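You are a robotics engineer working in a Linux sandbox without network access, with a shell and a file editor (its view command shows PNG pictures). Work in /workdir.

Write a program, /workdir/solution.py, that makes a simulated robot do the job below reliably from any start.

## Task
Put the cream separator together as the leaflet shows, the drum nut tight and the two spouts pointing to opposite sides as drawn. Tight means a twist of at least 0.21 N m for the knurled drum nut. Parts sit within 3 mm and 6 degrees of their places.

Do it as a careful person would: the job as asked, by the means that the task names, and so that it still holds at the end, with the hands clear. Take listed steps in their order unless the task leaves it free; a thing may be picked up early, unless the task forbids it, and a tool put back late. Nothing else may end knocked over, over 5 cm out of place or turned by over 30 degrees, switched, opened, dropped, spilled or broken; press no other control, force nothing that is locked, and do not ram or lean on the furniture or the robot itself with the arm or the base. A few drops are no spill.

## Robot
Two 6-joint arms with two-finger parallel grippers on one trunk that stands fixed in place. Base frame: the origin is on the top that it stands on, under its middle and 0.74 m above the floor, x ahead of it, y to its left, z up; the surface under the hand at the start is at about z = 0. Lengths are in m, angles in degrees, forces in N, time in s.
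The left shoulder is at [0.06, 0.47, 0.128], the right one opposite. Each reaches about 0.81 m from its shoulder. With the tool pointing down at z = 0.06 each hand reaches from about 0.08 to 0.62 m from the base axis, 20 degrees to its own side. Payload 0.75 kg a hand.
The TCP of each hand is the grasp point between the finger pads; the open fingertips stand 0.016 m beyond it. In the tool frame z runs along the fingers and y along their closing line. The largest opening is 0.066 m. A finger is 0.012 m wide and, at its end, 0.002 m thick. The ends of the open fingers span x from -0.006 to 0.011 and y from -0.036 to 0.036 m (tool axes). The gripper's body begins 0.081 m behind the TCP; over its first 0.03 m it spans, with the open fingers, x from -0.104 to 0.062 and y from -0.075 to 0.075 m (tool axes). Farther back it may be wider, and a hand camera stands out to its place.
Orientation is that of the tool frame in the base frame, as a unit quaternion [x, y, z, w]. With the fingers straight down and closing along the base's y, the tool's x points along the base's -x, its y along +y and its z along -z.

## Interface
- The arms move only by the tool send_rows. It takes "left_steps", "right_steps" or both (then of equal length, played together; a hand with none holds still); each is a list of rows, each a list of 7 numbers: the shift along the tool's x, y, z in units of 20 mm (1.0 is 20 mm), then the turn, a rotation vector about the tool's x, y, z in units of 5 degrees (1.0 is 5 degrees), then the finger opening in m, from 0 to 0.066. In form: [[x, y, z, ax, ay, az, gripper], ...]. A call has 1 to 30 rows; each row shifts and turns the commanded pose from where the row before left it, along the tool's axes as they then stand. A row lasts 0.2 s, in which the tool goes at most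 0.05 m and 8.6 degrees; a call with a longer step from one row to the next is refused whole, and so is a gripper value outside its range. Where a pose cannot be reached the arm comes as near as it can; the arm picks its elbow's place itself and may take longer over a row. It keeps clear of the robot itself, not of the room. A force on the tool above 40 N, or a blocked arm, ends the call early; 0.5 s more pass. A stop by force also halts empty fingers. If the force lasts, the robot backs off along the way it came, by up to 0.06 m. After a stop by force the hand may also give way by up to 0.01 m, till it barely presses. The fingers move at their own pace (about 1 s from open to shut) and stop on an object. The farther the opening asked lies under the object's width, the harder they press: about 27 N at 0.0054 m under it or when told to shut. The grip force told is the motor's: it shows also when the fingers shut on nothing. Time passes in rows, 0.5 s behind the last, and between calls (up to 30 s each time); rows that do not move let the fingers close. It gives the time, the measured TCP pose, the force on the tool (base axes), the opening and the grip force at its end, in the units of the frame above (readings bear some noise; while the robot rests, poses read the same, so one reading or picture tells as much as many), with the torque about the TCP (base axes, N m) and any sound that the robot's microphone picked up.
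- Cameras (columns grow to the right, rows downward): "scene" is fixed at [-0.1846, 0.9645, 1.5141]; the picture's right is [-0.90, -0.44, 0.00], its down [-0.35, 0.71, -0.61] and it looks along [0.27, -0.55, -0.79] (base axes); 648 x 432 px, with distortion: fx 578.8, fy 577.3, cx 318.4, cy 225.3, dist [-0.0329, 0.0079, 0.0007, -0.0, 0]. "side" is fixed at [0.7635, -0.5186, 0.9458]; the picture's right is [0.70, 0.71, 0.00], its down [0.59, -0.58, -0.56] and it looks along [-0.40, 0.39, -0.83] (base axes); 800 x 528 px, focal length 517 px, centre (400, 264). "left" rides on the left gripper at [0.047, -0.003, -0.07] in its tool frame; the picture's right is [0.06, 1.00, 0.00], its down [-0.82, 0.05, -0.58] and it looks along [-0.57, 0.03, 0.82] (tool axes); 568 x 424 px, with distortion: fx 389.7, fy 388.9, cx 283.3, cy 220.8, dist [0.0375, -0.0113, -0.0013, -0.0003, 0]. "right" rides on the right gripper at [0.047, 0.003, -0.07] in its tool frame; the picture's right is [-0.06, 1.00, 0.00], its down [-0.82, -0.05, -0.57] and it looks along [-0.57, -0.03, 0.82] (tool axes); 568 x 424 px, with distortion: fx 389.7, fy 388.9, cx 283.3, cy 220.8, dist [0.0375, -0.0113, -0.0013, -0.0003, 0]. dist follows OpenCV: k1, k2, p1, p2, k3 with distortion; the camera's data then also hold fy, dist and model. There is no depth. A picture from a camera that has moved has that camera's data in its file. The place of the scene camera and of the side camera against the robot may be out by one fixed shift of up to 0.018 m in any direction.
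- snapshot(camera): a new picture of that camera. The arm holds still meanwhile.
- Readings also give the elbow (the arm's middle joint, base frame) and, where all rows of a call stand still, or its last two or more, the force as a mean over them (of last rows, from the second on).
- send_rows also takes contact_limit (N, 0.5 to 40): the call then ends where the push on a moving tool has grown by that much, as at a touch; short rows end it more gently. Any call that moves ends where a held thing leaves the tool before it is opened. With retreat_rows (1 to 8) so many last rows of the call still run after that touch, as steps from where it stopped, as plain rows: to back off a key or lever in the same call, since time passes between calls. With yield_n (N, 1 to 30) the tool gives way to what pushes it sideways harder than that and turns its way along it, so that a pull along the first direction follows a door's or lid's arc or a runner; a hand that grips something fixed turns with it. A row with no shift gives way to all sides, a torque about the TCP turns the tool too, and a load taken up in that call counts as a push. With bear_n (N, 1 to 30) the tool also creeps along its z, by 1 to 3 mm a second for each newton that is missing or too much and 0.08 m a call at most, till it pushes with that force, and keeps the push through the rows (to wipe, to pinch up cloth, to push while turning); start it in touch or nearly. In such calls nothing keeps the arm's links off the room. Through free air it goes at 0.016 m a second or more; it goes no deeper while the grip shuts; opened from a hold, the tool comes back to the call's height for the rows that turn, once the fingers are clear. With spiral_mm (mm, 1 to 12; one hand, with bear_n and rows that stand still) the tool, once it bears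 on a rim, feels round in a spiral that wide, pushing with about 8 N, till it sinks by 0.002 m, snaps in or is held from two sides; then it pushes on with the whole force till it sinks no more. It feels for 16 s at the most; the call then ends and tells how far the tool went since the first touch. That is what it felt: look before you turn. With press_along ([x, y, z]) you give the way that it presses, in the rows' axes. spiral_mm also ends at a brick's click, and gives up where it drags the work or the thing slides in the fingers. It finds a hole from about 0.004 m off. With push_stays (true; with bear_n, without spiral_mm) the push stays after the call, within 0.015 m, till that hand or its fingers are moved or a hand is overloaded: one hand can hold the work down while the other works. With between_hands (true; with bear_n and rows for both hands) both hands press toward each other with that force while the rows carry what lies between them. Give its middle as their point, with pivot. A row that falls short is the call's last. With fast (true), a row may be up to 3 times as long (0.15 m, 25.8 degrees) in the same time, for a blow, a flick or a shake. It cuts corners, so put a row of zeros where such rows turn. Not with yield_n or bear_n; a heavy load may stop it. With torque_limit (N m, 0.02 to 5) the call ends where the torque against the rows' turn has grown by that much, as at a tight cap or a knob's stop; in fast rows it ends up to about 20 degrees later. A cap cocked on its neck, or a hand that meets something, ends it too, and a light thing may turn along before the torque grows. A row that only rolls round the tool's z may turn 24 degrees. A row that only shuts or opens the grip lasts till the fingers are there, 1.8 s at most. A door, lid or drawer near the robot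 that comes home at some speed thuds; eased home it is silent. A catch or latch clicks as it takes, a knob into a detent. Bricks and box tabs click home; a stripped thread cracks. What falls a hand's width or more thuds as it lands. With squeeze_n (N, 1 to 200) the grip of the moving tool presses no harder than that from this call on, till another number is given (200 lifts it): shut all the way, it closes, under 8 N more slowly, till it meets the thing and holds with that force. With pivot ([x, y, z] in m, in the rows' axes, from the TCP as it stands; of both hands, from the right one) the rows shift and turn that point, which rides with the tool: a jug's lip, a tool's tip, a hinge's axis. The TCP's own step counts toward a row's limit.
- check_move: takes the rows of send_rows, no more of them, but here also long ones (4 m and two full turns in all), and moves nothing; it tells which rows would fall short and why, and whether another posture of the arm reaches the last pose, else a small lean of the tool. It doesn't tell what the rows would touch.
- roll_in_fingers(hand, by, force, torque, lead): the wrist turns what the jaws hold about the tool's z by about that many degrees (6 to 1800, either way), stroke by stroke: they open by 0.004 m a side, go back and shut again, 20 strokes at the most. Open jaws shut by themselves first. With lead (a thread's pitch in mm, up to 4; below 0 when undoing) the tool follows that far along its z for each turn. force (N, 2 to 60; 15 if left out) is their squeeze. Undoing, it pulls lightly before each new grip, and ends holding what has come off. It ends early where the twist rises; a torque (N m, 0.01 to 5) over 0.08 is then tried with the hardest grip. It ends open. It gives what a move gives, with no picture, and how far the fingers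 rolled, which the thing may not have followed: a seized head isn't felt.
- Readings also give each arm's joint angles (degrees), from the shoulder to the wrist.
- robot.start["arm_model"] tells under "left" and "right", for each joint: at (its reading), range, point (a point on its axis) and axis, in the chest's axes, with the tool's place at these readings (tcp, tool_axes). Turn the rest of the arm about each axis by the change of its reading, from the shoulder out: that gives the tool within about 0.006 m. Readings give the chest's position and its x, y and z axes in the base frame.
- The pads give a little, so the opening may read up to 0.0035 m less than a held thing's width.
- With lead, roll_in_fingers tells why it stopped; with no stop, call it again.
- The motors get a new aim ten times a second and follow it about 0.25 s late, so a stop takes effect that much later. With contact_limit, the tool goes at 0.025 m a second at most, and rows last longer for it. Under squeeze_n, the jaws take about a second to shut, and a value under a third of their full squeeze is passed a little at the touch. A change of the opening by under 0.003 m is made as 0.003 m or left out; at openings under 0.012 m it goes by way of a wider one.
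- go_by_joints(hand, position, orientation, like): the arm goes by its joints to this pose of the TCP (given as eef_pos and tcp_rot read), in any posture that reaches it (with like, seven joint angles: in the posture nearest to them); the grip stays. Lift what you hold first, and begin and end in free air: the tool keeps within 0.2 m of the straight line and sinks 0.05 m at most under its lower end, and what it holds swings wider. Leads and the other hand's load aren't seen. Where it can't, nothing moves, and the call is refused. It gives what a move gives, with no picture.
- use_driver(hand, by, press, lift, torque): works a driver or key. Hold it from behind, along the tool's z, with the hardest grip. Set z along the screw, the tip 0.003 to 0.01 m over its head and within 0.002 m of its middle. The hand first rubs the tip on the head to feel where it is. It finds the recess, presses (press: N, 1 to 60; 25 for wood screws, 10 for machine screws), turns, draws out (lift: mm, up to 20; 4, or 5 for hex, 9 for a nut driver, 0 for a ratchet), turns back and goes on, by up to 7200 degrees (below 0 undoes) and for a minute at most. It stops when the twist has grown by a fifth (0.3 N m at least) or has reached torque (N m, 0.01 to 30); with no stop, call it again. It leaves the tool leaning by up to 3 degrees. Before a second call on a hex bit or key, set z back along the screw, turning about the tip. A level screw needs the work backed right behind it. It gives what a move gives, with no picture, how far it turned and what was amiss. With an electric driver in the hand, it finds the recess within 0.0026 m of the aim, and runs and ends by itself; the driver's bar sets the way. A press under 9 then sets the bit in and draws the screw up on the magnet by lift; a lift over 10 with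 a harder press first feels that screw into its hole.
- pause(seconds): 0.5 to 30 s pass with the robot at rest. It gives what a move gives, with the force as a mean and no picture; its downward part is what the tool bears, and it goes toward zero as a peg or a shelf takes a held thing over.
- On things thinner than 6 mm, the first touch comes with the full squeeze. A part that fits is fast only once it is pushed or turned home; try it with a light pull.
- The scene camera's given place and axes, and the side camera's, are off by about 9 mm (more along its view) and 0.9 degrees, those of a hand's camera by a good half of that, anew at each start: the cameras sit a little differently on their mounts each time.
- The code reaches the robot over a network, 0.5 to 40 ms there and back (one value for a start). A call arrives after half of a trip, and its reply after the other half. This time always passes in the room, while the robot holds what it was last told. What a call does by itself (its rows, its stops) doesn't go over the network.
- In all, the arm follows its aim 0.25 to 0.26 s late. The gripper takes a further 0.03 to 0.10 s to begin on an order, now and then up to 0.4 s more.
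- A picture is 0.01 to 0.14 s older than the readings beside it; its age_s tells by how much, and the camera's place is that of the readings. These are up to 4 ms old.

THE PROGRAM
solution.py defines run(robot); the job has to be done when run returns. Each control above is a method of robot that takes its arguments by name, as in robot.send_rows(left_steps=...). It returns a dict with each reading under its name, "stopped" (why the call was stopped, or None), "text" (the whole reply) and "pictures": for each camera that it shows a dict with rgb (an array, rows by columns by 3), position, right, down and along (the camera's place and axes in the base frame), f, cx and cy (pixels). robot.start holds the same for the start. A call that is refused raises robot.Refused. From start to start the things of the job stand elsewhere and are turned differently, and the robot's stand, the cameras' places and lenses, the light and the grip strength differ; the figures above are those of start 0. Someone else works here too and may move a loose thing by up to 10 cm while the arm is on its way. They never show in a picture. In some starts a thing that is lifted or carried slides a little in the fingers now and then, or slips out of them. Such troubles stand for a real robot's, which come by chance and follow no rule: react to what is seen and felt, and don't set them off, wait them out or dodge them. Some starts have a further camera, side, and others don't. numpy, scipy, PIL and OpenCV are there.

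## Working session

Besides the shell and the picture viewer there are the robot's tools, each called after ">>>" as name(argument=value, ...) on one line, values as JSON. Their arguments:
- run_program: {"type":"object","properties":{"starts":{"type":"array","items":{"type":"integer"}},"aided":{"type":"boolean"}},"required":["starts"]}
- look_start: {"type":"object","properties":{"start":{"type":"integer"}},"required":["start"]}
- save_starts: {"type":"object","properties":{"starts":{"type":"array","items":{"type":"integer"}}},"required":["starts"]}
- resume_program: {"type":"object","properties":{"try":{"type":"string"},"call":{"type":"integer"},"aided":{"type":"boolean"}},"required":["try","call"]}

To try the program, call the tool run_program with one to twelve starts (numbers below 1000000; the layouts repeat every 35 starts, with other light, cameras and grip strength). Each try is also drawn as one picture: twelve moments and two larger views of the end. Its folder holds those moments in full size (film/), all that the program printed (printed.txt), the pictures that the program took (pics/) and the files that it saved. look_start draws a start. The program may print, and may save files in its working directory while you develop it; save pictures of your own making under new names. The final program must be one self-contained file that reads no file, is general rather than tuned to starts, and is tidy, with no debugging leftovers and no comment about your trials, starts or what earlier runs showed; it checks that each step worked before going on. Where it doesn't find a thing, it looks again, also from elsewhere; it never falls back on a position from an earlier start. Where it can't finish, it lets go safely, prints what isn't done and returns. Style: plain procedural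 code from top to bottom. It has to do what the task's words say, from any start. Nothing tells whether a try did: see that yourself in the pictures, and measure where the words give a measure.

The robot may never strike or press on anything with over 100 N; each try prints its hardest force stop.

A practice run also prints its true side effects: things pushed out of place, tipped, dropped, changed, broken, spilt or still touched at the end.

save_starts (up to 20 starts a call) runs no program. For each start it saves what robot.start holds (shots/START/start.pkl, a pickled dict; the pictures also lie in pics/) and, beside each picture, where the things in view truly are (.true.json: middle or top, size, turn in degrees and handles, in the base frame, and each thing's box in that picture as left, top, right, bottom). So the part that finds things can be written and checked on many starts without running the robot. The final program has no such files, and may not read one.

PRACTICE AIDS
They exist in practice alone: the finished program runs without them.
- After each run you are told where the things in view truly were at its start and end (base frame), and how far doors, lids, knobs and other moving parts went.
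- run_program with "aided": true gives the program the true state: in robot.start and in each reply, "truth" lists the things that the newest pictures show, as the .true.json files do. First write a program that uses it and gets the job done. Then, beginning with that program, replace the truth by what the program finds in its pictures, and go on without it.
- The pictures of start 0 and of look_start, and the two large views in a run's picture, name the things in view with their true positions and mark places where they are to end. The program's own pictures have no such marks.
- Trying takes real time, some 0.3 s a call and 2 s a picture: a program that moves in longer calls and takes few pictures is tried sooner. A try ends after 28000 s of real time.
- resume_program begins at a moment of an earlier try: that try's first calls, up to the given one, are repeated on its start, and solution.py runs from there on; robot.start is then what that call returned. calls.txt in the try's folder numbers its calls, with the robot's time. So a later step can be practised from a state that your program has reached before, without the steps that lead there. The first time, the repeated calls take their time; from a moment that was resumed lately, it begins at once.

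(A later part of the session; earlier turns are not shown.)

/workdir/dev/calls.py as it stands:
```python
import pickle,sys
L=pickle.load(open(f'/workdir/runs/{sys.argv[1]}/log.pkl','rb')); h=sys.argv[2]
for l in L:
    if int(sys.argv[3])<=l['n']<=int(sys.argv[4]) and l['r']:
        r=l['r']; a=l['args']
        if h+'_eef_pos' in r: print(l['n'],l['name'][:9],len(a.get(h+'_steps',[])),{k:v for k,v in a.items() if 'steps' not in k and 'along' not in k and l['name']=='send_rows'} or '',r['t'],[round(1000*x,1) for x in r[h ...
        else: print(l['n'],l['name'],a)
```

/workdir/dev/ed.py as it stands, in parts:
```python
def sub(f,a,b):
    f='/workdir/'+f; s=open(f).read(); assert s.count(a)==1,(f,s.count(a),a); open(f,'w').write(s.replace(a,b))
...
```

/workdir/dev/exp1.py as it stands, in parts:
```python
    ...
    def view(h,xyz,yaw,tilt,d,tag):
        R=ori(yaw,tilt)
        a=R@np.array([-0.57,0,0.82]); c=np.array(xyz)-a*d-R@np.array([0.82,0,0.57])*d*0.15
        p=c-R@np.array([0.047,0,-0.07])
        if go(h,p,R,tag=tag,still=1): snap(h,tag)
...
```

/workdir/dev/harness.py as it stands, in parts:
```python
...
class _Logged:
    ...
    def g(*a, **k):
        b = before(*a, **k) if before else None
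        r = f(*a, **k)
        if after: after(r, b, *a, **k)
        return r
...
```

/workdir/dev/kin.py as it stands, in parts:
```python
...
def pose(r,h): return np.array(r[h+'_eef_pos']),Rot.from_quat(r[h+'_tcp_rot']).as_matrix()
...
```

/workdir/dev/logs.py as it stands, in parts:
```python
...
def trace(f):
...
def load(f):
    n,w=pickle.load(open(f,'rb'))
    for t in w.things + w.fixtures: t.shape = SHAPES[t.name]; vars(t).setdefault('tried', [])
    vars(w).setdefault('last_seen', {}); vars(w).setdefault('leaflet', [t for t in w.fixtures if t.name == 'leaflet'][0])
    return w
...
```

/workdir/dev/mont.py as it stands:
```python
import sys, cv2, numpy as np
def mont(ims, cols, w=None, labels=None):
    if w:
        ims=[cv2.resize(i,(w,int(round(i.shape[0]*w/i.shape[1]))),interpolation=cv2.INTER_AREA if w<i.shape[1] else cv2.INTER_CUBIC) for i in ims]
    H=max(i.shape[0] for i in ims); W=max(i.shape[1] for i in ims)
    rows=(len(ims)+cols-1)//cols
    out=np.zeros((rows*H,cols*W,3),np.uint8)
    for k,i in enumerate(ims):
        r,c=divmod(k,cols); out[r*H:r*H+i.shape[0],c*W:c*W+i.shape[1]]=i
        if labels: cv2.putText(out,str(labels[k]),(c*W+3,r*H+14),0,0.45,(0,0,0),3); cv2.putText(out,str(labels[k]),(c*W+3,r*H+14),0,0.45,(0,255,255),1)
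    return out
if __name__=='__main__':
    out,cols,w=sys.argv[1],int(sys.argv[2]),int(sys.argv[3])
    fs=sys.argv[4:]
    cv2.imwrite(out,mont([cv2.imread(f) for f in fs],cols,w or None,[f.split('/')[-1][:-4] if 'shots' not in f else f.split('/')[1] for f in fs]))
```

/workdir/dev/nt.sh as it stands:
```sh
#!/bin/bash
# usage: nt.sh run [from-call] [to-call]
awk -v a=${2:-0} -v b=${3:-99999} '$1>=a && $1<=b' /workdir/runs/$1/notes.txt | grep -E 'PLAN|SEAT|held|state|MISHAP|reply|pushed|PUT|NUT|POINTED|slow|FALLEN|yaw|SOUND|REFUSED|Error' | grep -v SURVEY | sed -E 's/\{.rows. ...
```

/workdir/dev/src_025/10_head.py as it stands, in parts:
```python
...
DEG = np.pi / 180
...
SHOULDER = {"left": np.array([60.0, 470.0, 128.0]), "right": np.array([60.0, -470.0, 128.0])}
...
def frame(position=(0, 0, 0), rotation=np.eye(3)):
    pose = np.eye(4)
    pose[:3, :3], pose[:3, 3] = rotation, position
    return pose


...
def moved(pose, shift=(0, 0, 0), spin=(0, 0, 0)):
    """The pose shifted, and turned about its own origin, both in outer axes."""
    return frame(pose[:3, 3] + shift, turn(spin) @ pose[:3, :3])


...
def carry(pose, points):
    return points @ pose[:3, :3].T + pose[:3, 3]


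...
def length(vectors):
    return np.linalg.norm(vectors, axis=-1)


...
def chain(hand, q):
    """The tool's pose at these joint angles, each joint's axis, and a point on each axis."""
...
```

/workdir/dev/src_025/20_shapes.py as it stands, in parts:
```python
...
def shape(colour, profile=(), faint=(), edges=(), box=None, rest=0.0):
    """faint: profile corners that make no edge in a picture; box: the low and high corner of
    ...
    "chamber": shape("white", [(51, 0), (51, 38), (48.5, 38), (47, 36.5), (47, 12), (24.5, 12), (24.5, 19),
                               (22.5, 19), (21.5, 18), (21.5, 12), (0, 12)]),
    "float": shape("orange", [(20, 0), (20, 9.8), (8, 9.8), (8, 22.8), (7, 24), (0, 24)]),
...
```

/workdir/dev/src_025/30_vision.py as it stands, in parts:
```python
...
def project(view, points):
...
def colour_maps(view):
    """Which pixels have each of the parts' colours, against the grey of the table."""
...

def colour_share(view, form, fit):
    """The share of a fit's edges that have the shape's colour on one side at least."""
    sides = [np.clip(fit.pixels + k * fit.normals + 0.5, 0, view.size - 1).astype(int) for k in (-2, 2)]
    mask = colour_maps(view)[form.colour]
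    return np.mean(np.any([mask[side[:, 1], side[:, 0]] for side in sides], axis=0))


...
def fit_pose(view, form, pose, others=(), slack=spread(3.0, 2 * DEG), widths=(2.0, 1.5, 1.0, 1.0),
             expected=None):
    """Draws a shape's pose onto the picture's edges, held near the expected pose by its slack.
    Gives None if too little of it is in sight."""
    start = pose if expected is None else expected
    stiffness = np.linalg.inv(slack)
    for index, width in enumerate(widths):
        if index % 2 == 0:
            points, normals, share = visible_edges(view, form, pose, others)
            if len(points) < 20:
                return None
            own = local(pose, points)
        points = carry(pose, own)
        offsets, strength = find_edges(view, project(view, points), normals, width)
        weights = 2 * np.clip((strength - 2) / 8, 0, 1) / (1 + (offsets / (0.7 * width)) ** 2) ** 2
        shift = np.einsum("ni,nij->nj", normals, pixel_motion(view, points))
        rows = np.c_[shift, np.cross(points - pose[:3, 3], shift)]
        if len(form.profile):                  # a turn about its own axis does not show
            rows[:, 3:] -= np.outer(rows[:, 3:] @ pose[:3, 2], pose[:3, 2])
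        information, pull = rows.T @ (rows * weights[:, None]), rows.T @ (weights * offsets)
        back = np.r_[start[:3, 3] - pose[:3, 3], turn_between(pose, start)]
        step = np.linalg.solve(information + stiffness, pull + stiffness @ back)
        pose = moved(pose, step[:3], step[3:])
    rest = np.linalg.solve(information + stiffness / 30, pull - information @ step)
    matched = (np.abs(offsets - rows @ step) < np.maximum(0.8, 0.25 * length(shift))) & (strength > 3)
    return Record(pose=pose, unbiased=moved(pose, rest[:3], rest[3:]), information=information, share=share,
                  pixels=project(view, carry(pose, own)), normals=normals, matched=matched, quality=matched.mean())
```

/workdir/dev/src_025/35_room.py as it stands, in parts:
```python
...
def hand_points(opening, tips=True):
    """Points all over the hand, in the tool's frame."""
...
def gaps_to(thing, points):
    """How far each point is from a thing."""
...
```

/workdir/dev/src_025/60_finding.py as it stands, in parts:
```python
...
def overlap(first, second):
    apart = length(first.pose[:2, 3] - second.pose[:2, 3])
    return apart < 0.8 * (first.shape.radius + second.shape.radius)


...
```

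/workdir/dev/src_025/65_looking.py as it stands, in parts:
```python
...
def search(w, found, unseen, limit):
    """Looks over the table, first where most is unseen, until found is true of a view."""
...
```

```bash
cd /workdir; cat > dev/t32.py <<'E'
import sys,re; sys.path.insert(0,'/workdir/dev')
from logs import *
out=pickle.load(open('/workdir/runs/026_start72/probe.pkl','rb')); S=SHOULDER['left']*[1,1,0]; D=[]
for bearing,height,tilt,yaw,poses,t in out:
    m=re.search(r'\(row (\d+): ([^;]*)',t)
    if m and 'body' in m.group(2): D.append((bearing,height,tilt,yaw,poses[int(m.group(1))-1]))
pts=hand_points(66)
for prof in ([(110, 0), (110, 20), (60, 20), (60, 150), (0, 150)],[(110, 0), (110, 20), (75, 20), (75, 150), (0, 150)],[(90,0),(90,150),(0,150)],[(100,0),(100,110),(60,150),(0,150)],[(90,0),(90,120),(0,120)]):
    foot=Record(shape=shape('black',prof),pose=frame(S)); g=[]
    for b,h,t,y,p in D:
        P=carry(p,pts); G=gaps_to(foot,P); g.append(G.min())
    print(prof,np.quantile(g,[0,.1,.25,.5,.75,.9,1]))
for b,h,t,y,p in D[:60:2]:
    P=carry(p,pts)-S; r=length(P[:,:2]); print(b,h,t,y,[round(r[P[:,2]<z].min()) if (P[:,2]<z).any() else None for z in (40,70,100,130,160,200)])
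E
python dev/t32.py
```

```text
[(110, 0), (110, 20), (60, 20), (60, 150), (0, 150)] [ 0.    0.    0.    8.5  19.98 25.93 36.5 ]
[(110, 0), (110, 20), (75, 20), (75, 150), (0, 150)] [ 0.    0.    0.    0.   12.75 19.58 31.5 ]
[(90, 0), (90, 150), (0, 150)] [ 0.    0.    0.    0.    2.25 12.8  28.48]
[(100, 0), (100, 110), (60, 150), (0, 150)] [ 0.   0.   0.   0.   0.   6.1 31.5]
[(90, 0), (90, 120), (0, 120)] [ 0.    0.    0.    0.    6.75 16.1  39.5 ]
0 20 -20 0 [104, 104, 87, 74, 74, 74]
0 20 -20 70 [114, 101, 99, 95, 95, 95]
0 20 -20 140 [149, 100, 98, 97, 97, 97]
0 20 0 35 [123, 105, 104, 104, 104, 104]
0 20 0 105 [117, 104, 104, 89, 89, 89]
0 20 14 0 [161, 98, 92, 92, 92, 92]
0 20 14 70 [116, 98, 83, 82, 82, 82]
0 20 14 140 [111, 106, 104, 67, 67, 67]
0 20 28 35 [118, 101, 90, 84, 81, 73]
0 20 28 105 [115, 106, 103, 99, 99, 99]
0 20 45 35 [123, 97, 88, 86, 84, 84]
0 20 45 105 [109, 103, 103, 103, 103, 103]
0 60 -20 0 [None, 111, 111, 111, 82, 82]
0 60 -20 70 [None, 109, 99, 91, 88, 88]
0 60 -20 140 [None, 116, 87, 66, 63, 63]
0 60 0 35 [None, 111, 92, 89, 89, 89]
0 60 0 105 [None, 106, 92, 88, 73, 73]
0 60 14 0 [None, 118, 95, 47, 44, 44]
0 60 14 70 [None, 104, 83, 83, 67, 67]
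0 60 14 140 [None, 107, 98, 97, 74, 59]
0 60 28 35 [None, 125, 91, 81, 69, 67]
0 60 28 105 [None, 102, 93, 87, 84, 84]
0 60 45 0 [None, 116, 98, 96, 64, 22]
0 60 45 70 [None, 109, 105, 89, 89, 89]
0 60 45 140 [None, 106, 106, 106, 106, 104]
0 110 -20 70 [None, None, 59, 50, 38, 36]
0 110 -20 140 [None, None, 85, 57, 39, 27]
0 110 0 105 [None, None, 63, 45, 32, 17]
0 110 14 70 [None, None, 59, 44, 30, 14]
0 110 28 0 [None, None, 90, 59, 1, 0]
```

```bash
cd /workdir; cat > dev/t33.py <<'E'
import sys,re; sys.path.insert(0,'/workdir/dev')
from logs import *
out=pickle.load(open('/workdir/runs/026_start72/probe.pkl','rb')); S=SHOULDER['left']*[1,1,0]; D=[]
for bearing,height,tilt,yaw,poses,t in out:
    m=re.search(r'\(row (\d+): ([^;]*)',t)
    if m and 'body' in m.group(2): k=int(m.group(1))-1; D.append((bearing,height,tilt,yaw,poses[k],poses[k-1]))
pts=hand_points(66)
def gap(p,S,R,H,R2=62,H2=150):
    P=carry(p,pts)-S; r=length(P[:,:2]); return min(np.maximum(r-R,P[:,2]-H).min(),np.maximum(r-R2,P[:,2]-H2).min())
for R,H in ((108,70),(108,78),(112,75),(112,85),(116,75)):
    g=np.array([gap(d[4],S,R,H) for d in D]); print(R,H,np.quantile(g,[0,.1,.25,.5,.75,.9,1]),[d[:4] for d,x in zip(D,g) if x>3])
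R,H=112,78
for f in sorted(glob.glob('/workdir/runs/02[45]*')):
    ok=[];bad=[]
    for c in trace(f):
        s=SHOULDER[c['h']]*[1,1,0]; A=[a for a in c['aims'] if a is not None and a[2]>130*DEG]
        m=re.search(r'out of reach.*?row (\d+)',c['r'].get('text',''))
        if m:
            a=c['aims'][int(m.group(1))-1]; bad.append((c['n'],round(gap(chain(c['h'],a)[0],s,R,H)),round(gap(chain(c['h'],c['q'])[0],s,R,H)),'body' in c['r']['text']))
        elif A: ok.append(round(min(gap(chain(c['h'],a)[0],s,R,H) for a in A)))
    print(f[-11:],'ok',sorted(ok)[:6],'bad',bad[:8])
E
python dev/t33.py
```

```text
108 70 [-29.39 -16.83 -10.69  -3.27   0.12   4.54  31.41] [(0, 20, -20, 105), (0, 20, 28, 70), (0, 60, -20, 0), (0, 60, 14, 35), (0, 60, 28, 35), (0, 180, 28, 35), (0, 180, 45, 0), (0, 180, 45, 35), (0, 180, 45, 70), (-60, 20, 28, -70), (-60, 60, -20, 0), (-60, 60, 28, -70), (-60, 180, 45, 0), (-60, 180, 45, -70)]
108 78 [-29.39 -16.83 -10.96  -4.77  -1.46   2.41  31.41] [(0, 20, -20, 105), (0, 60, -20, 0), (0, 60, 14, 35), (0, 180, 28, 35), (0, 180, 45, 0), (0, 180, 45, 35), (0, 180, 45, 70), (-60, 60, -20, 0), (-60, 180, 45, 0), (-60, 180, 45, -70)]
112 75 [-29.39 -16.83 -12.44  -7.23  -4.25   0.27  31.41] [(0, 20, -20, 105), (0, 60, 28, 35), (0, 180, 28, 35), (0, 180, 45, 0), (0, 180, 45, 35), (0, 180, 45, 70), (-60, 20, 28, -70), (-60, 180, 45, 0), (-60, 180, 45, -70)]
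112 85 [-29.39 -17.19 -13.69  -8.35  -5.76  -2.26  31.41] [(0, 20, -20, 105), (0, 180, 28, 35), (0, 180, 45, 0), (0, 180, 45, 35), (0, 180, 45, 70), (-60, 180, 45, 0), (-60, 180, 45, -70)]
116 75 [-29.39 -17.7  -13.3  -10.03  -5.76  -1.44  31.41] [(0, 180, 28, 35), (0, 180, 45, 0), (0, 180, 45, 35), (0, 180, 45, 70), (-60, 20, 28, -70), (-60, 180, 45, 0), (-60, 180, 45, -70)]
024_start53 ok [45, 50, 51, 52, 54, 56] bad []
024_start54 ok [52, 54, 55, 55, 56, 57] bad [(180, 109, 111, False)]
024_start55 ok [0, 1, 1, 6, 16, 28] bad []
024_start56 ok [38, 43, 43, 44, 44, 44] bad []
024_start57 ok [15, 15, 15, 15, 21, 21] bad []
024_start58 ok [15, 15, 15, 21, 23, 27] bad []
024_start59 ok [72, 84, 85, 85, 86, 86] bad []
024_start60 ok [-11, -8, 0, 4, 10, 13] bad [(419, -7, -2, True), (426, -11, -2, True)]
024_start61 ok [-1, -1, 0, 1, 8, 17] bad [(137, 0, -1, True)]
024_start62 ok [19, 19, 20, 20, 21, 21] bad []
024_start64 ok [9, 9, 9, 15, 15, 26] bad []
024_start65 ok [7, 7, 7, 16, 21, 22] bad []
025_start72 ok [1, 1, 2, 2, 7, 8] bad [(150, 1, 5, True)]
025_start73 ok [16, 17, 17, 21, 24, 24] bad []
025_start74 ok [12, 12, 12, 13, 18, 20] bad []
025_start75 ok [20, 21, 27, 28, 28, 49] bad []
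025_start76 ok [27, 28, 32, 32, 32, 32] bad []
025_start77 ok [65, 65, 66, 66, 67, 70] bad []
025_start78 ok [11, 11, 11, 11, 16, 19] bad []
025_start79 ok [28, 35, 36, 37, 38, 38] bad []
025_start80 ok [52, 57, 59, 63, 73, 73] bad []
025_start81 ok [14, 21, 22, 22, 22, 22] bad []
025_start82 ok [24, 24, 27, 27, 29, 30] bad []
025_start83 ok [23, 24, 28, 28, 29, 29] bad []
```

```bash
cd /workdir; python - <<'E'
import pickle,glob,re,collections
for f in sorted(glob.glob('/workdir/runs/02[0-5]*/log.pkl')):
    L=pickle.load(open(f,'rb'))
    for l in L:
        if l['r'] and 'out of reach' in l['r'].get('text',''):
            t=l['r']['text']; i=t.index('out of reach'); print(f.split('/')[3],l['n'],l['name'],[len(v) for k,v in l['args'].items() if 'steps' in k],[k for k in l['args'] if 'steps' not in k],l['r']['stopped'],'|',t[max(i-20,0):i+260].replace('\n',' '))
E
W=220 dev/nt.sh 025_start82 80 100; sed -n '/^8[0-9] /p' runs/025_start82/notes.txt | cut -c1-220 | tail -12
```

```text
024_start54 180 send_rows [1] ['squeeze_n'] None | 9, 0.417] left hand out of reach, approached as far as the arm can: row 1 (row 1: the arm can't take that pose from this posture; short by 0.0 m and 3.0 degrees) right_eef_pos: [0.3088, -0.4695, 0.2603] right_tcp_rot: [0.011, 1.0, 0.001, -0.014] right_force: [1.1, 0.2, -0.6] righ
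024_start60 419 send_rows [8] [] None |  0.3961] right hand out of reach, approached as far as the arm can: row 5 (row 5: the arm would meet the robot's body; short by 0.005 m and 0.0 degrees) right joints allow a turn about the tool's z of: [0.0, -30.0] chest position: [-0.0001, 0.0, 0.128] chest axes: [[1.0, 0.0, 0.0
024_start60 426 send_rows [9] [] None |  0.3931] right hand out of reach, approached as far as the arm can: row 7 (row 7: the arm would meet the robot's body; short by 0.003 m and 0.0 degrees) right joints allow a turn about the tool's z of: [30.0, -40.0] chest position: [-0.0001, 0.0, 0.128] chest axes: [[1.0, 0.0, 0.
024_start61 137 send_rows [9] [] None | , 0.4129] left hand out of reach, approached as far as the arm can: row 7 (row 7: the arm would meet the robot's body; short by 0.004 m and 0.0 degrees) right_eef_pos: [0.3142, -0.4741, 0.2575] right_tcp_rot: [-0.015, 0.999, -0.029, -0.013] right_force: [3.0, 0.1, -0.3] right_mom
025_start72 150 send_rows [9] [] None | 9, 0.427] left hand out of reach, approached as far as the arm can: row 5 (row 5: the arm would meet the robot's body; short by 0.006 m and 0.0 degrees) right_eef_pos: [0.3227, -0.467, 0.265] right_tcp_rot: [0.007, 0.999, 0.026, 0.023] right_force: [0.1, 0.1, -0.1] right_moment: 
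82 161 held right q 0.8 share 0.5 change [-3.4 0.8 -2.] [-6.3 0.0 7.4] fit-hold [0. 0. -0.] lean [7.5 5.9] w 3.1
88 174 reply send_rows stopped in row 4 (right hand): the force on the tool passed its limit at 42 N (the readings are from after the stop); the commanded pose is now the measured one
88 174 MISHAP stopped in row 4 (right hand): the force on the tool passed its limit at 42 N (the readings are from after the stop)
91 177 SEAT seal 0.8 88 [-0.7 -0.3 87.9] lean [-0.0 -0.1] mate [-0.1 -0.3]
91 177 PLAN distributor standing [221. -163. 0.] lean 0 ('right', '', 'tilt', 0, 'place', 58, 'cost', 3.4)
80 156 CHECKPOINT hold1 cpu 24 12:27:01 MB 270
82 161   view 82 right play [-0.01 -0.02 -0.02 -0.01  0.   -0.01] disc:0.98 disc:0.95 disc:0.98 disc:0.90 disc:0.97 disc:0.96 missed []
82 161   held right q 0.89 share 0.54 change [-3.44  0.84 -2.  ] [-6.34  0.04  7.46] fit-hold [ 0.  0. -0.] lean [7.58 5.97] w 3.1
83 165   settle 1 first [ 0.15 -0.59  8.99] end [ 0.25  0.29 -2.08] [-0.1   0.4  -0.32]
85 170   settle 1 first [-0.41 -1.2  -0.66] end [-0.14  0.11 -0.23] [-0.21  0.01  0.13]
85 170 CHECKPOINT entry1 cpu 27 12:28:09 MB 270
86 171   fingers (12.7,) width 12.9 force 0.0
88 174   reply send_rows stopped in row 4 (right hand): the force on the tool passed its limit at 42 N (the readings are from after the stop); the commanded pose is now the measured one
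88 174 MISHAP stopped in row 4 (right hand): the force on the tool passed its limit at 42 N (the readings are from after the stop)
88 174 CHECKPOINT mishap cpu 27 12:28:24 MB 270
```

```bash
cd /workdir; python dev/calls.py 025_start82 right 84 91; python - <<'E'
import pickle
L=pickle.load(open('/workdir/runs/025_start82/log.pkl','rb'))
for l in L:
    if l['n'] in (87,88,89): print(l['n'],l['name'],[[round(x,2) for x in r] for r in l['args'].get('right_steps',[])],l['r']['right_force'],l['r']['right_joint angles'])
E
W=200 dev/nt.sh 025_start83 | grep -B8 -A6 "does not go in" | head -90
```

```text
84 send_rows 14  168.6 [337.9, -51.6, 114.2] F [0.3, 0.3, 1.3] w 3.1 8.2 
85 send_rows 7  170.5 [338.0, -50.1, 114.6] F [2.5, 1.6, 2.6] w 3.1 8.0 
86 send_rows 1 {'squeeze_n': 200} 171.4 [338.0, -50.1, 114.1] F [2.2, 1.2, 2.8] w 12.9 0.0 
87 send_rows 6  173.1 [337.7, -49.8, 140.1] F [0.3, -0.6, -4.4] w 12.9 0.1 
88 send_rows 9  174.4 [339.4, -62.2, 151.4] F [-8.2, -6.8, -1.1] w 50.0 1.1 stopped in row 4 (right hand): the force on the tool passed 
89 go_by_joi 0  175.2 [339.7, -62.0, 150.0] F [1.4, -0.1, 3.2] w 49.6 0.2 
90 send_rows 6  176.9 [341.3, -102.7, 156.4] F [7.3, 5.0, -0.7] w 65.6 0.1 
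91 snapshot {'camera': 'right'}
87 send_rows [[-0.98, -0.03, -0.79, 0.32, -0.02, -0.35, 0.01], [-0.28, 0.03, -0.23, -0.0, -0.01, -0.01, 0.01], [-0.33, 0.03, -0.28, -0.01, -0.01, -0.01, 0.01], [-0.23, 0.02, -0.19, -0.0, -0.01, -0.0, 0.01], [-0.06, 0.01, -0.05, -0.0, -0.0, -0.0, 0.01], [0.0, 0.0, 0.0, -0.0, -0.0, 0.0, 0.01]] [0.3, -0.6, -4.4] [38.9, 28.8, 0.0, 79.3, 51.2, 79.0, -99.1]
88 send_rows [[0.09, 0.45, -0.01, -0.04, 0.59, 0.08, 0.07], [-0.1, 0.88, -0.43, 0.11, 1.37, -0.22, 0.07], [0.03, 0.95, -0.68, 0.31, 1.57, -0.27, 0.07], [0.12, 0.58, -0.55, 0.31, 1.03, -0.18, 0.07], [0.05, 0.14, -0.15, 0.09, 0.26, -0.05, 0.07], [0.72, -0.64, 0.63, -0.2, 0.05, 0.11, 0.07], [0.77, -0.77, 0.28, 0.02, -0.02, 0.0, 0.07], [0.22, -0.19, 0.07, 0.0, 0.0, -0.0, 0.07], [0.0, 0.0, 0.0, 0.0, 0.0, 0.0, 0.07]] [-8.2, -6.8, -1.1] [39.5, 24.0, 0.0, 81.8, 44.9, 75.8, -95.4]
89 go_by_joints [] [1.4, -0.1, 3.2] [39.5, 24.2, 0.0, 81.6, 44.8, 75.9, -95.4]
177 318 SEAT disc 0.9 95.0 [-0.4 -0.6 95.3] lean [0.0 0.0] mate [0.4 -0.7]
177 318 PLAN disc standing [376. 254. 21.] lean 0 ('left', '', 'tilt', 35, 'place', -57, 'cost', 6.5)
187 337 held left q 0.9 share 0.7 change [-0.3 0.0 -1.5] [-0.1 2.3 0.0] fit-hold [-0.2 0.3 0.2] lean [1.4 -2.0] w 49.7
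189 338 held left q 0.9 share 0.7 change [0.1 0.0 -0.1] [-0.0 0.0 0.0] fit-hold [-0.0 0.1 0.0] lean [-0.1 -0.3] w 49.7
195 351 state lower 8.6 [1.1 -1.0 31.9] yaw -57.3 lean [-0.2 0.4] F [1.2, -3.1, 8.4]
196 352 state press 'bear_n': 2} [1.1 -1.0 31.6] yaw -57.3 lean [-0.2 0.4] F [-1.7, 0.5, 5.4]
197 354 state lower 8.7 [1.7 -1.9 31.3] yaw -57.3 lean [-0.3 0.5] F [0.3, -1.5, 8.5]
198 355 state press 'bear_n': 2} [1.6 -1.9 31.2] yaw -57.3 lean [-0.3 0.5] F [-2.6, 3.3, 3.4]
198 355 MISHAP the disc does not go in
202 360 held left q 0.9 share 0.7 change [0.4 0.1 -3.5] [0.6 11.1 -0.8] fit-hold [-0.0 0.0 0.0] lean [6.7 -8.5] w 49.4
204 362 held left q 0.9 share 0.7 change [0.6 -0.5 -0.3] [-1.5 1.9 -1.4] fit-hold [-0.0 -0.0 0.] lean [1.0 -1.1] w 49.4
206 365 held right q 0.5 share 1.0 change [-1.4 0.5 1.3] [0.1 -0.5 0.5] fit-hold [4.4 3.7 -1.4] lean [0.4 -0.8] w 49.4
210 375 state lower 8.2 [0.5 -0.1 28.7] yaw -57.4 lean [-0.0 -0.1] F [0.5, -1.5, 4.7]
211 376 state lower 5.7 [0.5 -0.1 22.0] yaw -57.4 lean [0.0 -0.2] F [0.7, -1.7, 3.8]
212 378 state lower 5.5 [0.6 0.2 17.7] yaw -57.4 lean [-0. -0.1] F [1.1, -2.4, 2.8]
213 379 state lower 9.4 [1.1 -0.0 11.5] yaw -57.4 lean [-0.1 0.3] F [1.5, -2.8, 5.4]
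217 385 SEAT disc 0.8 98.5 [0.1 -0.2 99.0] lean [-0.0 0.1] mate [0.5 -0.7]
217 385 PLAN disc standing [386. 334. 21.] lean 0 ('left', '', 'tilt', 35, 'place', -57, 'cost', 6.3)
227 405 held left q 0.9 share 0.8 change [-0.3 0.2 -0.8] [0.2 0.4 -0.1] fit-hold [-0.1 0.1 0.1] lean [0.6 -0.1] w 50.2
232 415 state lower 7.0 [0.7 -0.8 29.6] yaw 17.3 lean [-0.2 0.3] F [1.4, -2.9, 7.9]
233 417 state press 'bear_n': 2} [0.6 -0.8 29.3] yaw 17.3 lean [-0.2 0.2] F [-0.4, 0.8, 4.6]
233 417 MISHAP the disc does not go in
237 421 held left q 0.9 share 0.8 change [-0.1 -0.0 -0.7] [-0.0 10.0 -0.0] fit-hold [-0.0 0.0 0.0] lean [5.5 -8.] w 50.2
239 423 held left q 0.8 share 0.8 change [-0.0 0.3 -0.1] [0.1 0.0 0.1] fit-hold [0.0 0.1 0.0] lean [0.4 -0.1] w 50.2
241 427 held right q 0.5 share 1.0 change [-0.5 0.2 0.1] [-0.2 0.0 0.2] fit-hold [4.5 4.6 -1.5] lean [0.0 -0.3] w 50.2
245 436 state lower 9.2 [0.3 0.2 25.1] yaw 17.6 lean [-0.1 -0.1] F [0.5, -1.9, 1.8]
246 438 state lower 5.7 [0.4 0.2 19.9] yaw 17.8 lean [0.1 -0.0] F [0.2, -1.2, 3.0]
247 439 state lower 6.9 [1.3 1.2 13.6] yaw 17.7 lean [-0.1 0.1] F [0.6, -2.8, 3.0]
--
296 527 state lower 5.8 [0.3 0.3 8.4] yaw -57.4 lean [-0.0 0.0] F [1.2, -2.5, 4.9]
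300 532 SEAT disc 0.7 109.0 [0.5 -0.4 109.5] lean [-0.1 0.1] mate [0.5 -0.6]
300 532 PLAN disc standing [465. 324. 21.] lean 0 ('left', '', 'tilt', 35, 'place', -57, 'cost', 6.4)
310 552 held left q 0.9 share 0.7 change [-0.4 0.1 -0.6] [0.1 0.0 -0.0] fit-hold [-0.0 0.0 0.0] lean [0.2 0.2] w 49.7
318 568 state lower 8.0 [0.5 -0.6 18.2] yaw 32.6 lean [-0.1 0.5] F [3.1, -4.5, 9.7]
319 570 state press 'bear_n': 2} [0.0 0.5 17.5] yaw 32.5 lean [0.0 0.1] F [-4.8, 6.0, 2.6]
320 572 state lower 10.0 [0.6 -1.1 15.7] yaw 32.5 lean [-0.3 0.8] F [1.0, -3.1, 7.8]
321 574 state press 'bear_n': 2} [0.9 -0.3 15.1] yaw 32.5 lean [-0.2 0.6] F [-0.6, -0.7, 5.8]
321 574 MISHAP the disc does not go in
325 578 held left q 0.8 share 0.6 change [-0.3 -0.3 -5.6] [0.1 18.3 -3.8] fit-hold [-0.1 0.0 0.0] lean [12.1 -13.6] w 48.6
327 581 held left q 0.8 share 0.6 change [-0.8 0.1 0.6] [1.3 -1.0 0.0] fit-hold [0.4 -0.7 0.1] lean [0.6 1.3] w 48.6
329 584 held right q 0.5 share 1.0 change [-1.1 0.4 0.7] [0.0 -0.9 0.1] fit-hold [2.1 1.6 -0.6] lean [-0.0 2.0] w 48.6
334 596 state lower 6.6 [-0.0 0.4 16.7] yaw 32.5 lean [-0.1 -0.0] F [1.0, -1.9, 2.5]
335 597 state lower 9.2 [0.5 -0.5 14.3] yaw 32.6 lean [-0.4 0.7] F [-1.1, -1.8, 6.3]
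336 599 state press 'bear_n': 2} [0.5 -0.5 14.1] yaw 32.6 lean [-0.3 0.7] F [-2.1, 1.2, 4.0]
336 599 MISHAP the disc does not go in
340 604 held left q 0.7 share 0.8 change [-2.2 0.2 2.1] [-0.1 -3.1 0.6] fit-hold [0.0 -0.0 -0.] lean [-1.8 2.4] w 48.4
342 606 held left q 0.7 share 0.8 change [-0. -0.2 -0.0] [-0.0 0.0 -0.0] fit-hold [-0.1 -0. 0.0] lean [0.2 0.0] w 48.4
344 609 held right q 0.6 share 1.0 change [2.0 0.0 -2.1] [0.1 1.8 -0.1] fit-hold [1.8 2.0 -0.7] lean [1.3 -1.3] w 48.4
348 619 state lower 8.0 [1.2 -0.5 19.1] yaw 32.7 lean [-0.2 0.2] F [1.4, -2.4, 5.3]
349 621 state press 'bear_n': 2} [1.3 -0.3 18.6] yaw 32.7 lean [-0.3 0.2] F [-0.2, -1.6, 5.6]
349 621 MISHAP the disc does not go in
353 625 held left q 0.8 share 0.7 change [-1.0 -0.1 -0.0] [-0.3 8.7 -2.0] fit-hold [-0.0 0.0 0.] lean [5.7 -6.4] w 48.1
355 627 held left q 0.8 share 0.7 change [-0.2 -0.0 0.0] [0.0 -0.0 -0.0] fit-hold [0.0 -0.1 0.0] lean [-0.2 0.3] w 48.1
357 631 held right q 0.5 share 1.0 change [0.3 -0.1 -0.6] [-0.0 -0.1 0.2] fit-hold [2. 2.3 -0.8] lean [-0.4 0.4] w 48.1
359 637 MISHAP a place is out of reach
362 645 held left q 0.8 share 0.7 change [0.5 -0.0 0.4] [0.1 0.1 -0.0] fit-hold [0. -0.0 -0.1] lean [11.6 -34.9] w 48.1
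365 651 PUT DOWN disc gone [270. -0. 16.] lean 40
```

```bash
cd /workdir; grep SURVEY runs/025_start80/notes.txt | cut -c1-700; grep -E "chamber" runs/025_start80/notes.txt | cut -c1-160 | head; python - <<'E'
import json
for t in json.load(open('/workdir/shots/10/pics/000_scene.true.json')):
    if 'chamber' in t['name']: print(t)
E
```

```text
72 129 SURVEY 30 missing ['chamber'] base [410. -72.] h0.6 yaw -1|holder [ 559. -299.] h4.8|bottom [511. -23.] h3.7|distributor [473.  77.] h3.2|float [ 516. -138.] h2.4|cream spout [ 353. -195.] h2.0 yaw -97|skim spout [ 221. -298.] h1.8|top disc [497. 166.] h3.3|disc [337. 166.] h3.6|disc [417. 246.] h4.8|disc [497. 246.] h3.7|disc [417. 166.] h2.7|disc [417. 326.] h4.4|disc [497. 326.] h3.7|disc [337. 246.] h4.7|hood [224. 197.] h3.6|seal [211. -75.] h3.9 yaw -1|disc [337. 326.] h4.5|nut [ 124. -210.] h3.9|tap [ 481. -434.] h5.9|bowl [ 611. -526.] h4.7|chamber [ 395. -590.] h0.7 leaflet [601. -74.] -1
72 129   view 72 right play [ 0.01 -0.01 -0.01  0.02  0.01 -0.03] tap:0.90 bowl:0.99 chamber:0.69 missed []
72 129 SURVEY 30 missing ['chamber'] base [410. -72.] h0.6 yaw -1|holder [ 559. -299.] h4.8|bottom [511. -23.] h3.7|distributor [473.  77.] h3.2|float [ 516. -1
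591 1052   FALLEN? chamber 591 0 cpu 6.59
593 1061   FALLEN? chamber 593 0 cpu 9.08
595 1073   FALLEN? chamber 595 1 [ 393. -590.   39.] [ 0.01 -0.01 -1.  ] q0.96 cpu 7.83
597 1084   FALLEN? chamber 597 3 [ 393. -590.   39.] [ 0.01  0.   -1.  ] q0.93 cpu 16.33
597 1084   FALLEN chamber [ 393.42 -590.02   38.92] lean [0.3  0.02] axis [ 0.01  0.   -1.  ] low 0.66
597 1084 PLAN chamber loose [ 393. -590.   39.] lean 180 None cpu 0.0
597 1084 PLAN chamber loose [ 393. -590.   39.] lean 180 None cpu 1.39
597 1084 PLAN chamber loose [ 393. -590.   39.] lean 180 None cpu 0.01Traceback (most recent call last):
  File "<stdin>", line 3, in <module>
TypeError: string indices must be integers, not 'str'
```

```bash
cd /workdir; python - <<'E'
import sys; sys.path.insert(0,'/workdir/dev')
from ed import *
sub('src/30_vision.py','''    matched = (np.abs(offsets - rows @ step) < np.maximum(0.8, 0.25 * length(shift))) & (strength > 3)
    return Record(pose=pose, unbiased=moved(pose, rest[:3], rest[3:]), information=information, share=share,
                  pixels=project(view, carry(pose, own)), normals=normals, matched=matched, quality=matched.mean())''',
'''    matched = (np.abs(offsets - rows @ step) < np.maximum(0.8, 0.25 * length(shift))) & (strength > 3)
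    pixels = project(view, carry(pose, own))
    burnt_out = np.all([view.rgb[side].min(1) > 235 for side in both_sides(view, pixels, normals)], axis=0)
    return Record(pose=pose, unbiased=moved(pose, rest[:3], rest[3:]), information=information, share=share,
                  pixels=pixels, normals=normals, matched=matched,
                  quality=np.average(matched, weights=np.where(burnt_out & ~matched, 0.3, 1)))''')
sub('src/30_vision.py','''def colour_share(view, form, fit):
    """The share of a fit's edges that have the shape's colour on one side at least."""
    sides = [np.clip(fit.pixels + k * fit.normals + 0.5, 0, view.size - 1).astype(int) for k in (-2, 2)]
    mask = colour_maps(view)[form.colour]
    return np.mean(np.any([mask[side[:, 1], side[:, 0]] for side in sides], axis=0))
''','''def both_sides(view, pixels, normals):
    """The rows and columns of the pixels on either side of an edge."""
    return [tuple(np.clip(pixels + k * normals + 0.5, 0, view.size - 1).astype(int).T[::-1]) for k in (-2, 2)]


def colour_share(view, form, fit):
    """The share of a fit's edges that have the shape's colour on one side at least."""
    mask = colour_maps(view)[form.colour]
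    return np.mean(np.any([mask[side] for side in both_sides(view, fit.pixels, fit.normals)], axis=0))
''')
sub('src/20_shapes.py','''(22.5, 19), (21.5, 18), (21.5, 12), (0, 12)]),''','''(22.5, 19), (21.5, 18), (21.5, 12), (0, 12)], faint=(2, 7)),''')
sub('src/60_finding.py','''    apart = length(first.pose[:2, 3] - second.pose[:2, 3])
    return apart < 0.8 * (first.shape.radius + second.shape.radius)''','''    return length((first.pose - second.pose)[:2, 3]) < 0.7 * (first.shape.radius + second.shape.radius)''')
E
python dev/t25.py 025_start80 chamber 394 -590 | head -30
```

```text
9 left far 732 share 0.50 q 0.92 col 1.00 lean 1.0 dz 1.2 [-1.14  5.03] rank [] []
13 left far 721 share 1.00 q 0.84 col 1.00 lean 0.3 dz -1.1 [-0.19 -3.  ] rank [] []
24 right far 415 share 0.84 q 0.74 col 1.00 lean 0.6 dz 0.2 [-0.92  0.39] rank [0] []
36 right far 370 share 0.90 q 0.77 col 1.00 lean 0.7 dz 0.7 [-0.69  0.09] rank [0] []
44 right far 367 share 0.97 q 0.76 col 1.00 lean 0.2 dz 1.3 [-0.75  0.77] rank [0] []
46 right far 372 share 0.90 q 0.69 col 1.00 lean 1.0 dz 0.8 [-0.51  0.01] rank [0] []
54 right far 423 share 0.20 q 0.78 col 1.00 lean 1.0 dz 0.1 [-0.35 -0.21] rank [] []
56 right far 368 share 0.31 q 0.74 col 1.00 lean 1.3 dz -1.4 [-0.65 -0.98] rank [] []
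72 right far 352 share 1.00 q 0.82 col 1.00 lean 0.9 dz -0.5 [ 0.16 -0.76] rank [0] ['chamber']
106 left far 730 share 0.48 q 0.69 col 1.00 lean 2.4 dz -1.4 [0.43 1.96] rank [] []
108 left far 696 share 1.00 q 0.61 col 1.00 lean 0.6 dz -0.1 [-0.65  1.35] rank [] []
117 left far 654 share 1.00 q 0.37 col 0.43 lean 1.1 dz 0.1 [0.56 0.34] rank [] []
124 left far 666 share 0.74 q 0.90 col 1.00 lean 1.3 dz 1.9 [-1.35  7.61] rank [] []
157 left far 1055 share 0.47 q 0.77 col 0.68 lean 3.8 dz 1.0 [ 1.62 -0.8 ] rank [] []
159 left far 999 share 0.37 q 0.54 col 0.62 lean 3.4 dz 0.2 [-3.89 -0.61] rank [] []
180 left far 987 share 1.00 q 0.75 col 0.44 lean 3.4 dz 4.2 [-6.21 -3.58] rank [] []
182 left far 927 share 1.00 q 0.46 col 0.69 lean 1.0 dz 0.0 [-0.11 -1.62] rank [] []
227 left far 1064 share 1.00 q 0.49 col 0.72 lean 4.4 dz -1.4 [-2.91 -0.72] rank [] []
229 left far 1003 share 1.00 q 0.54 col 0.74 lean 1.3 dz 0.8 [5.02 1.35] rank [] []
248 left far 984 share 1.00 q 0.78 col 0.96 lean 4.2 dz 4.5 [ 5.8  -2.18] rank [] []
250 left far 923 share 1.00 q 0.58 col 0.66 lean 3.9 dz -1.6 [-0.22  0.17] rank [] []
286 left far 1073 share 1.00 q 0.53 col 0.82 lean 1.5 dz 3.3 [ 2.38 -1.8 ] rank [] []
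288 left far 1012 share 1.00 q 0.67 col 0.76 lean 3.4 dz 1.3 [ 1.19 -0.38] rank [] []
304 left far 985 share 0.94 q 0.70 col 1.00 lean 2.4 dz 7.2 [-9.84 -1.92] rank [] []
306 left far 927 share 0.80 q 0.58 col 0.72 lean 5.0 dz -2.0 [3.41 0.03] rank [] []
330 left far 644 share 0.43 q 0.86 col 1.00 lean 0.4 dz -3.4 [ 0.27 -5.86] rank [] []
556 left far 811 share 0.71 q 0.79 col 1.00 lean 1.3 dz -0.5 [0.79 0.06] rank [] []
577 left far 808 share 0.65 q 0.76 col 1.00 lean 0.8 dz -0.8 [ 1.11 -2.89] rank [] []
595 right far 369 share 0.90 q 0.73 col 1.00 lean 0.8 dz 1.1 [-1.13  0.08] rank [0] []
597 right far 250 share 1.00 q 0.69 col 1.00 lean 0.0 dz 0.9 [-0.85 -0.03] rank [0] []
```

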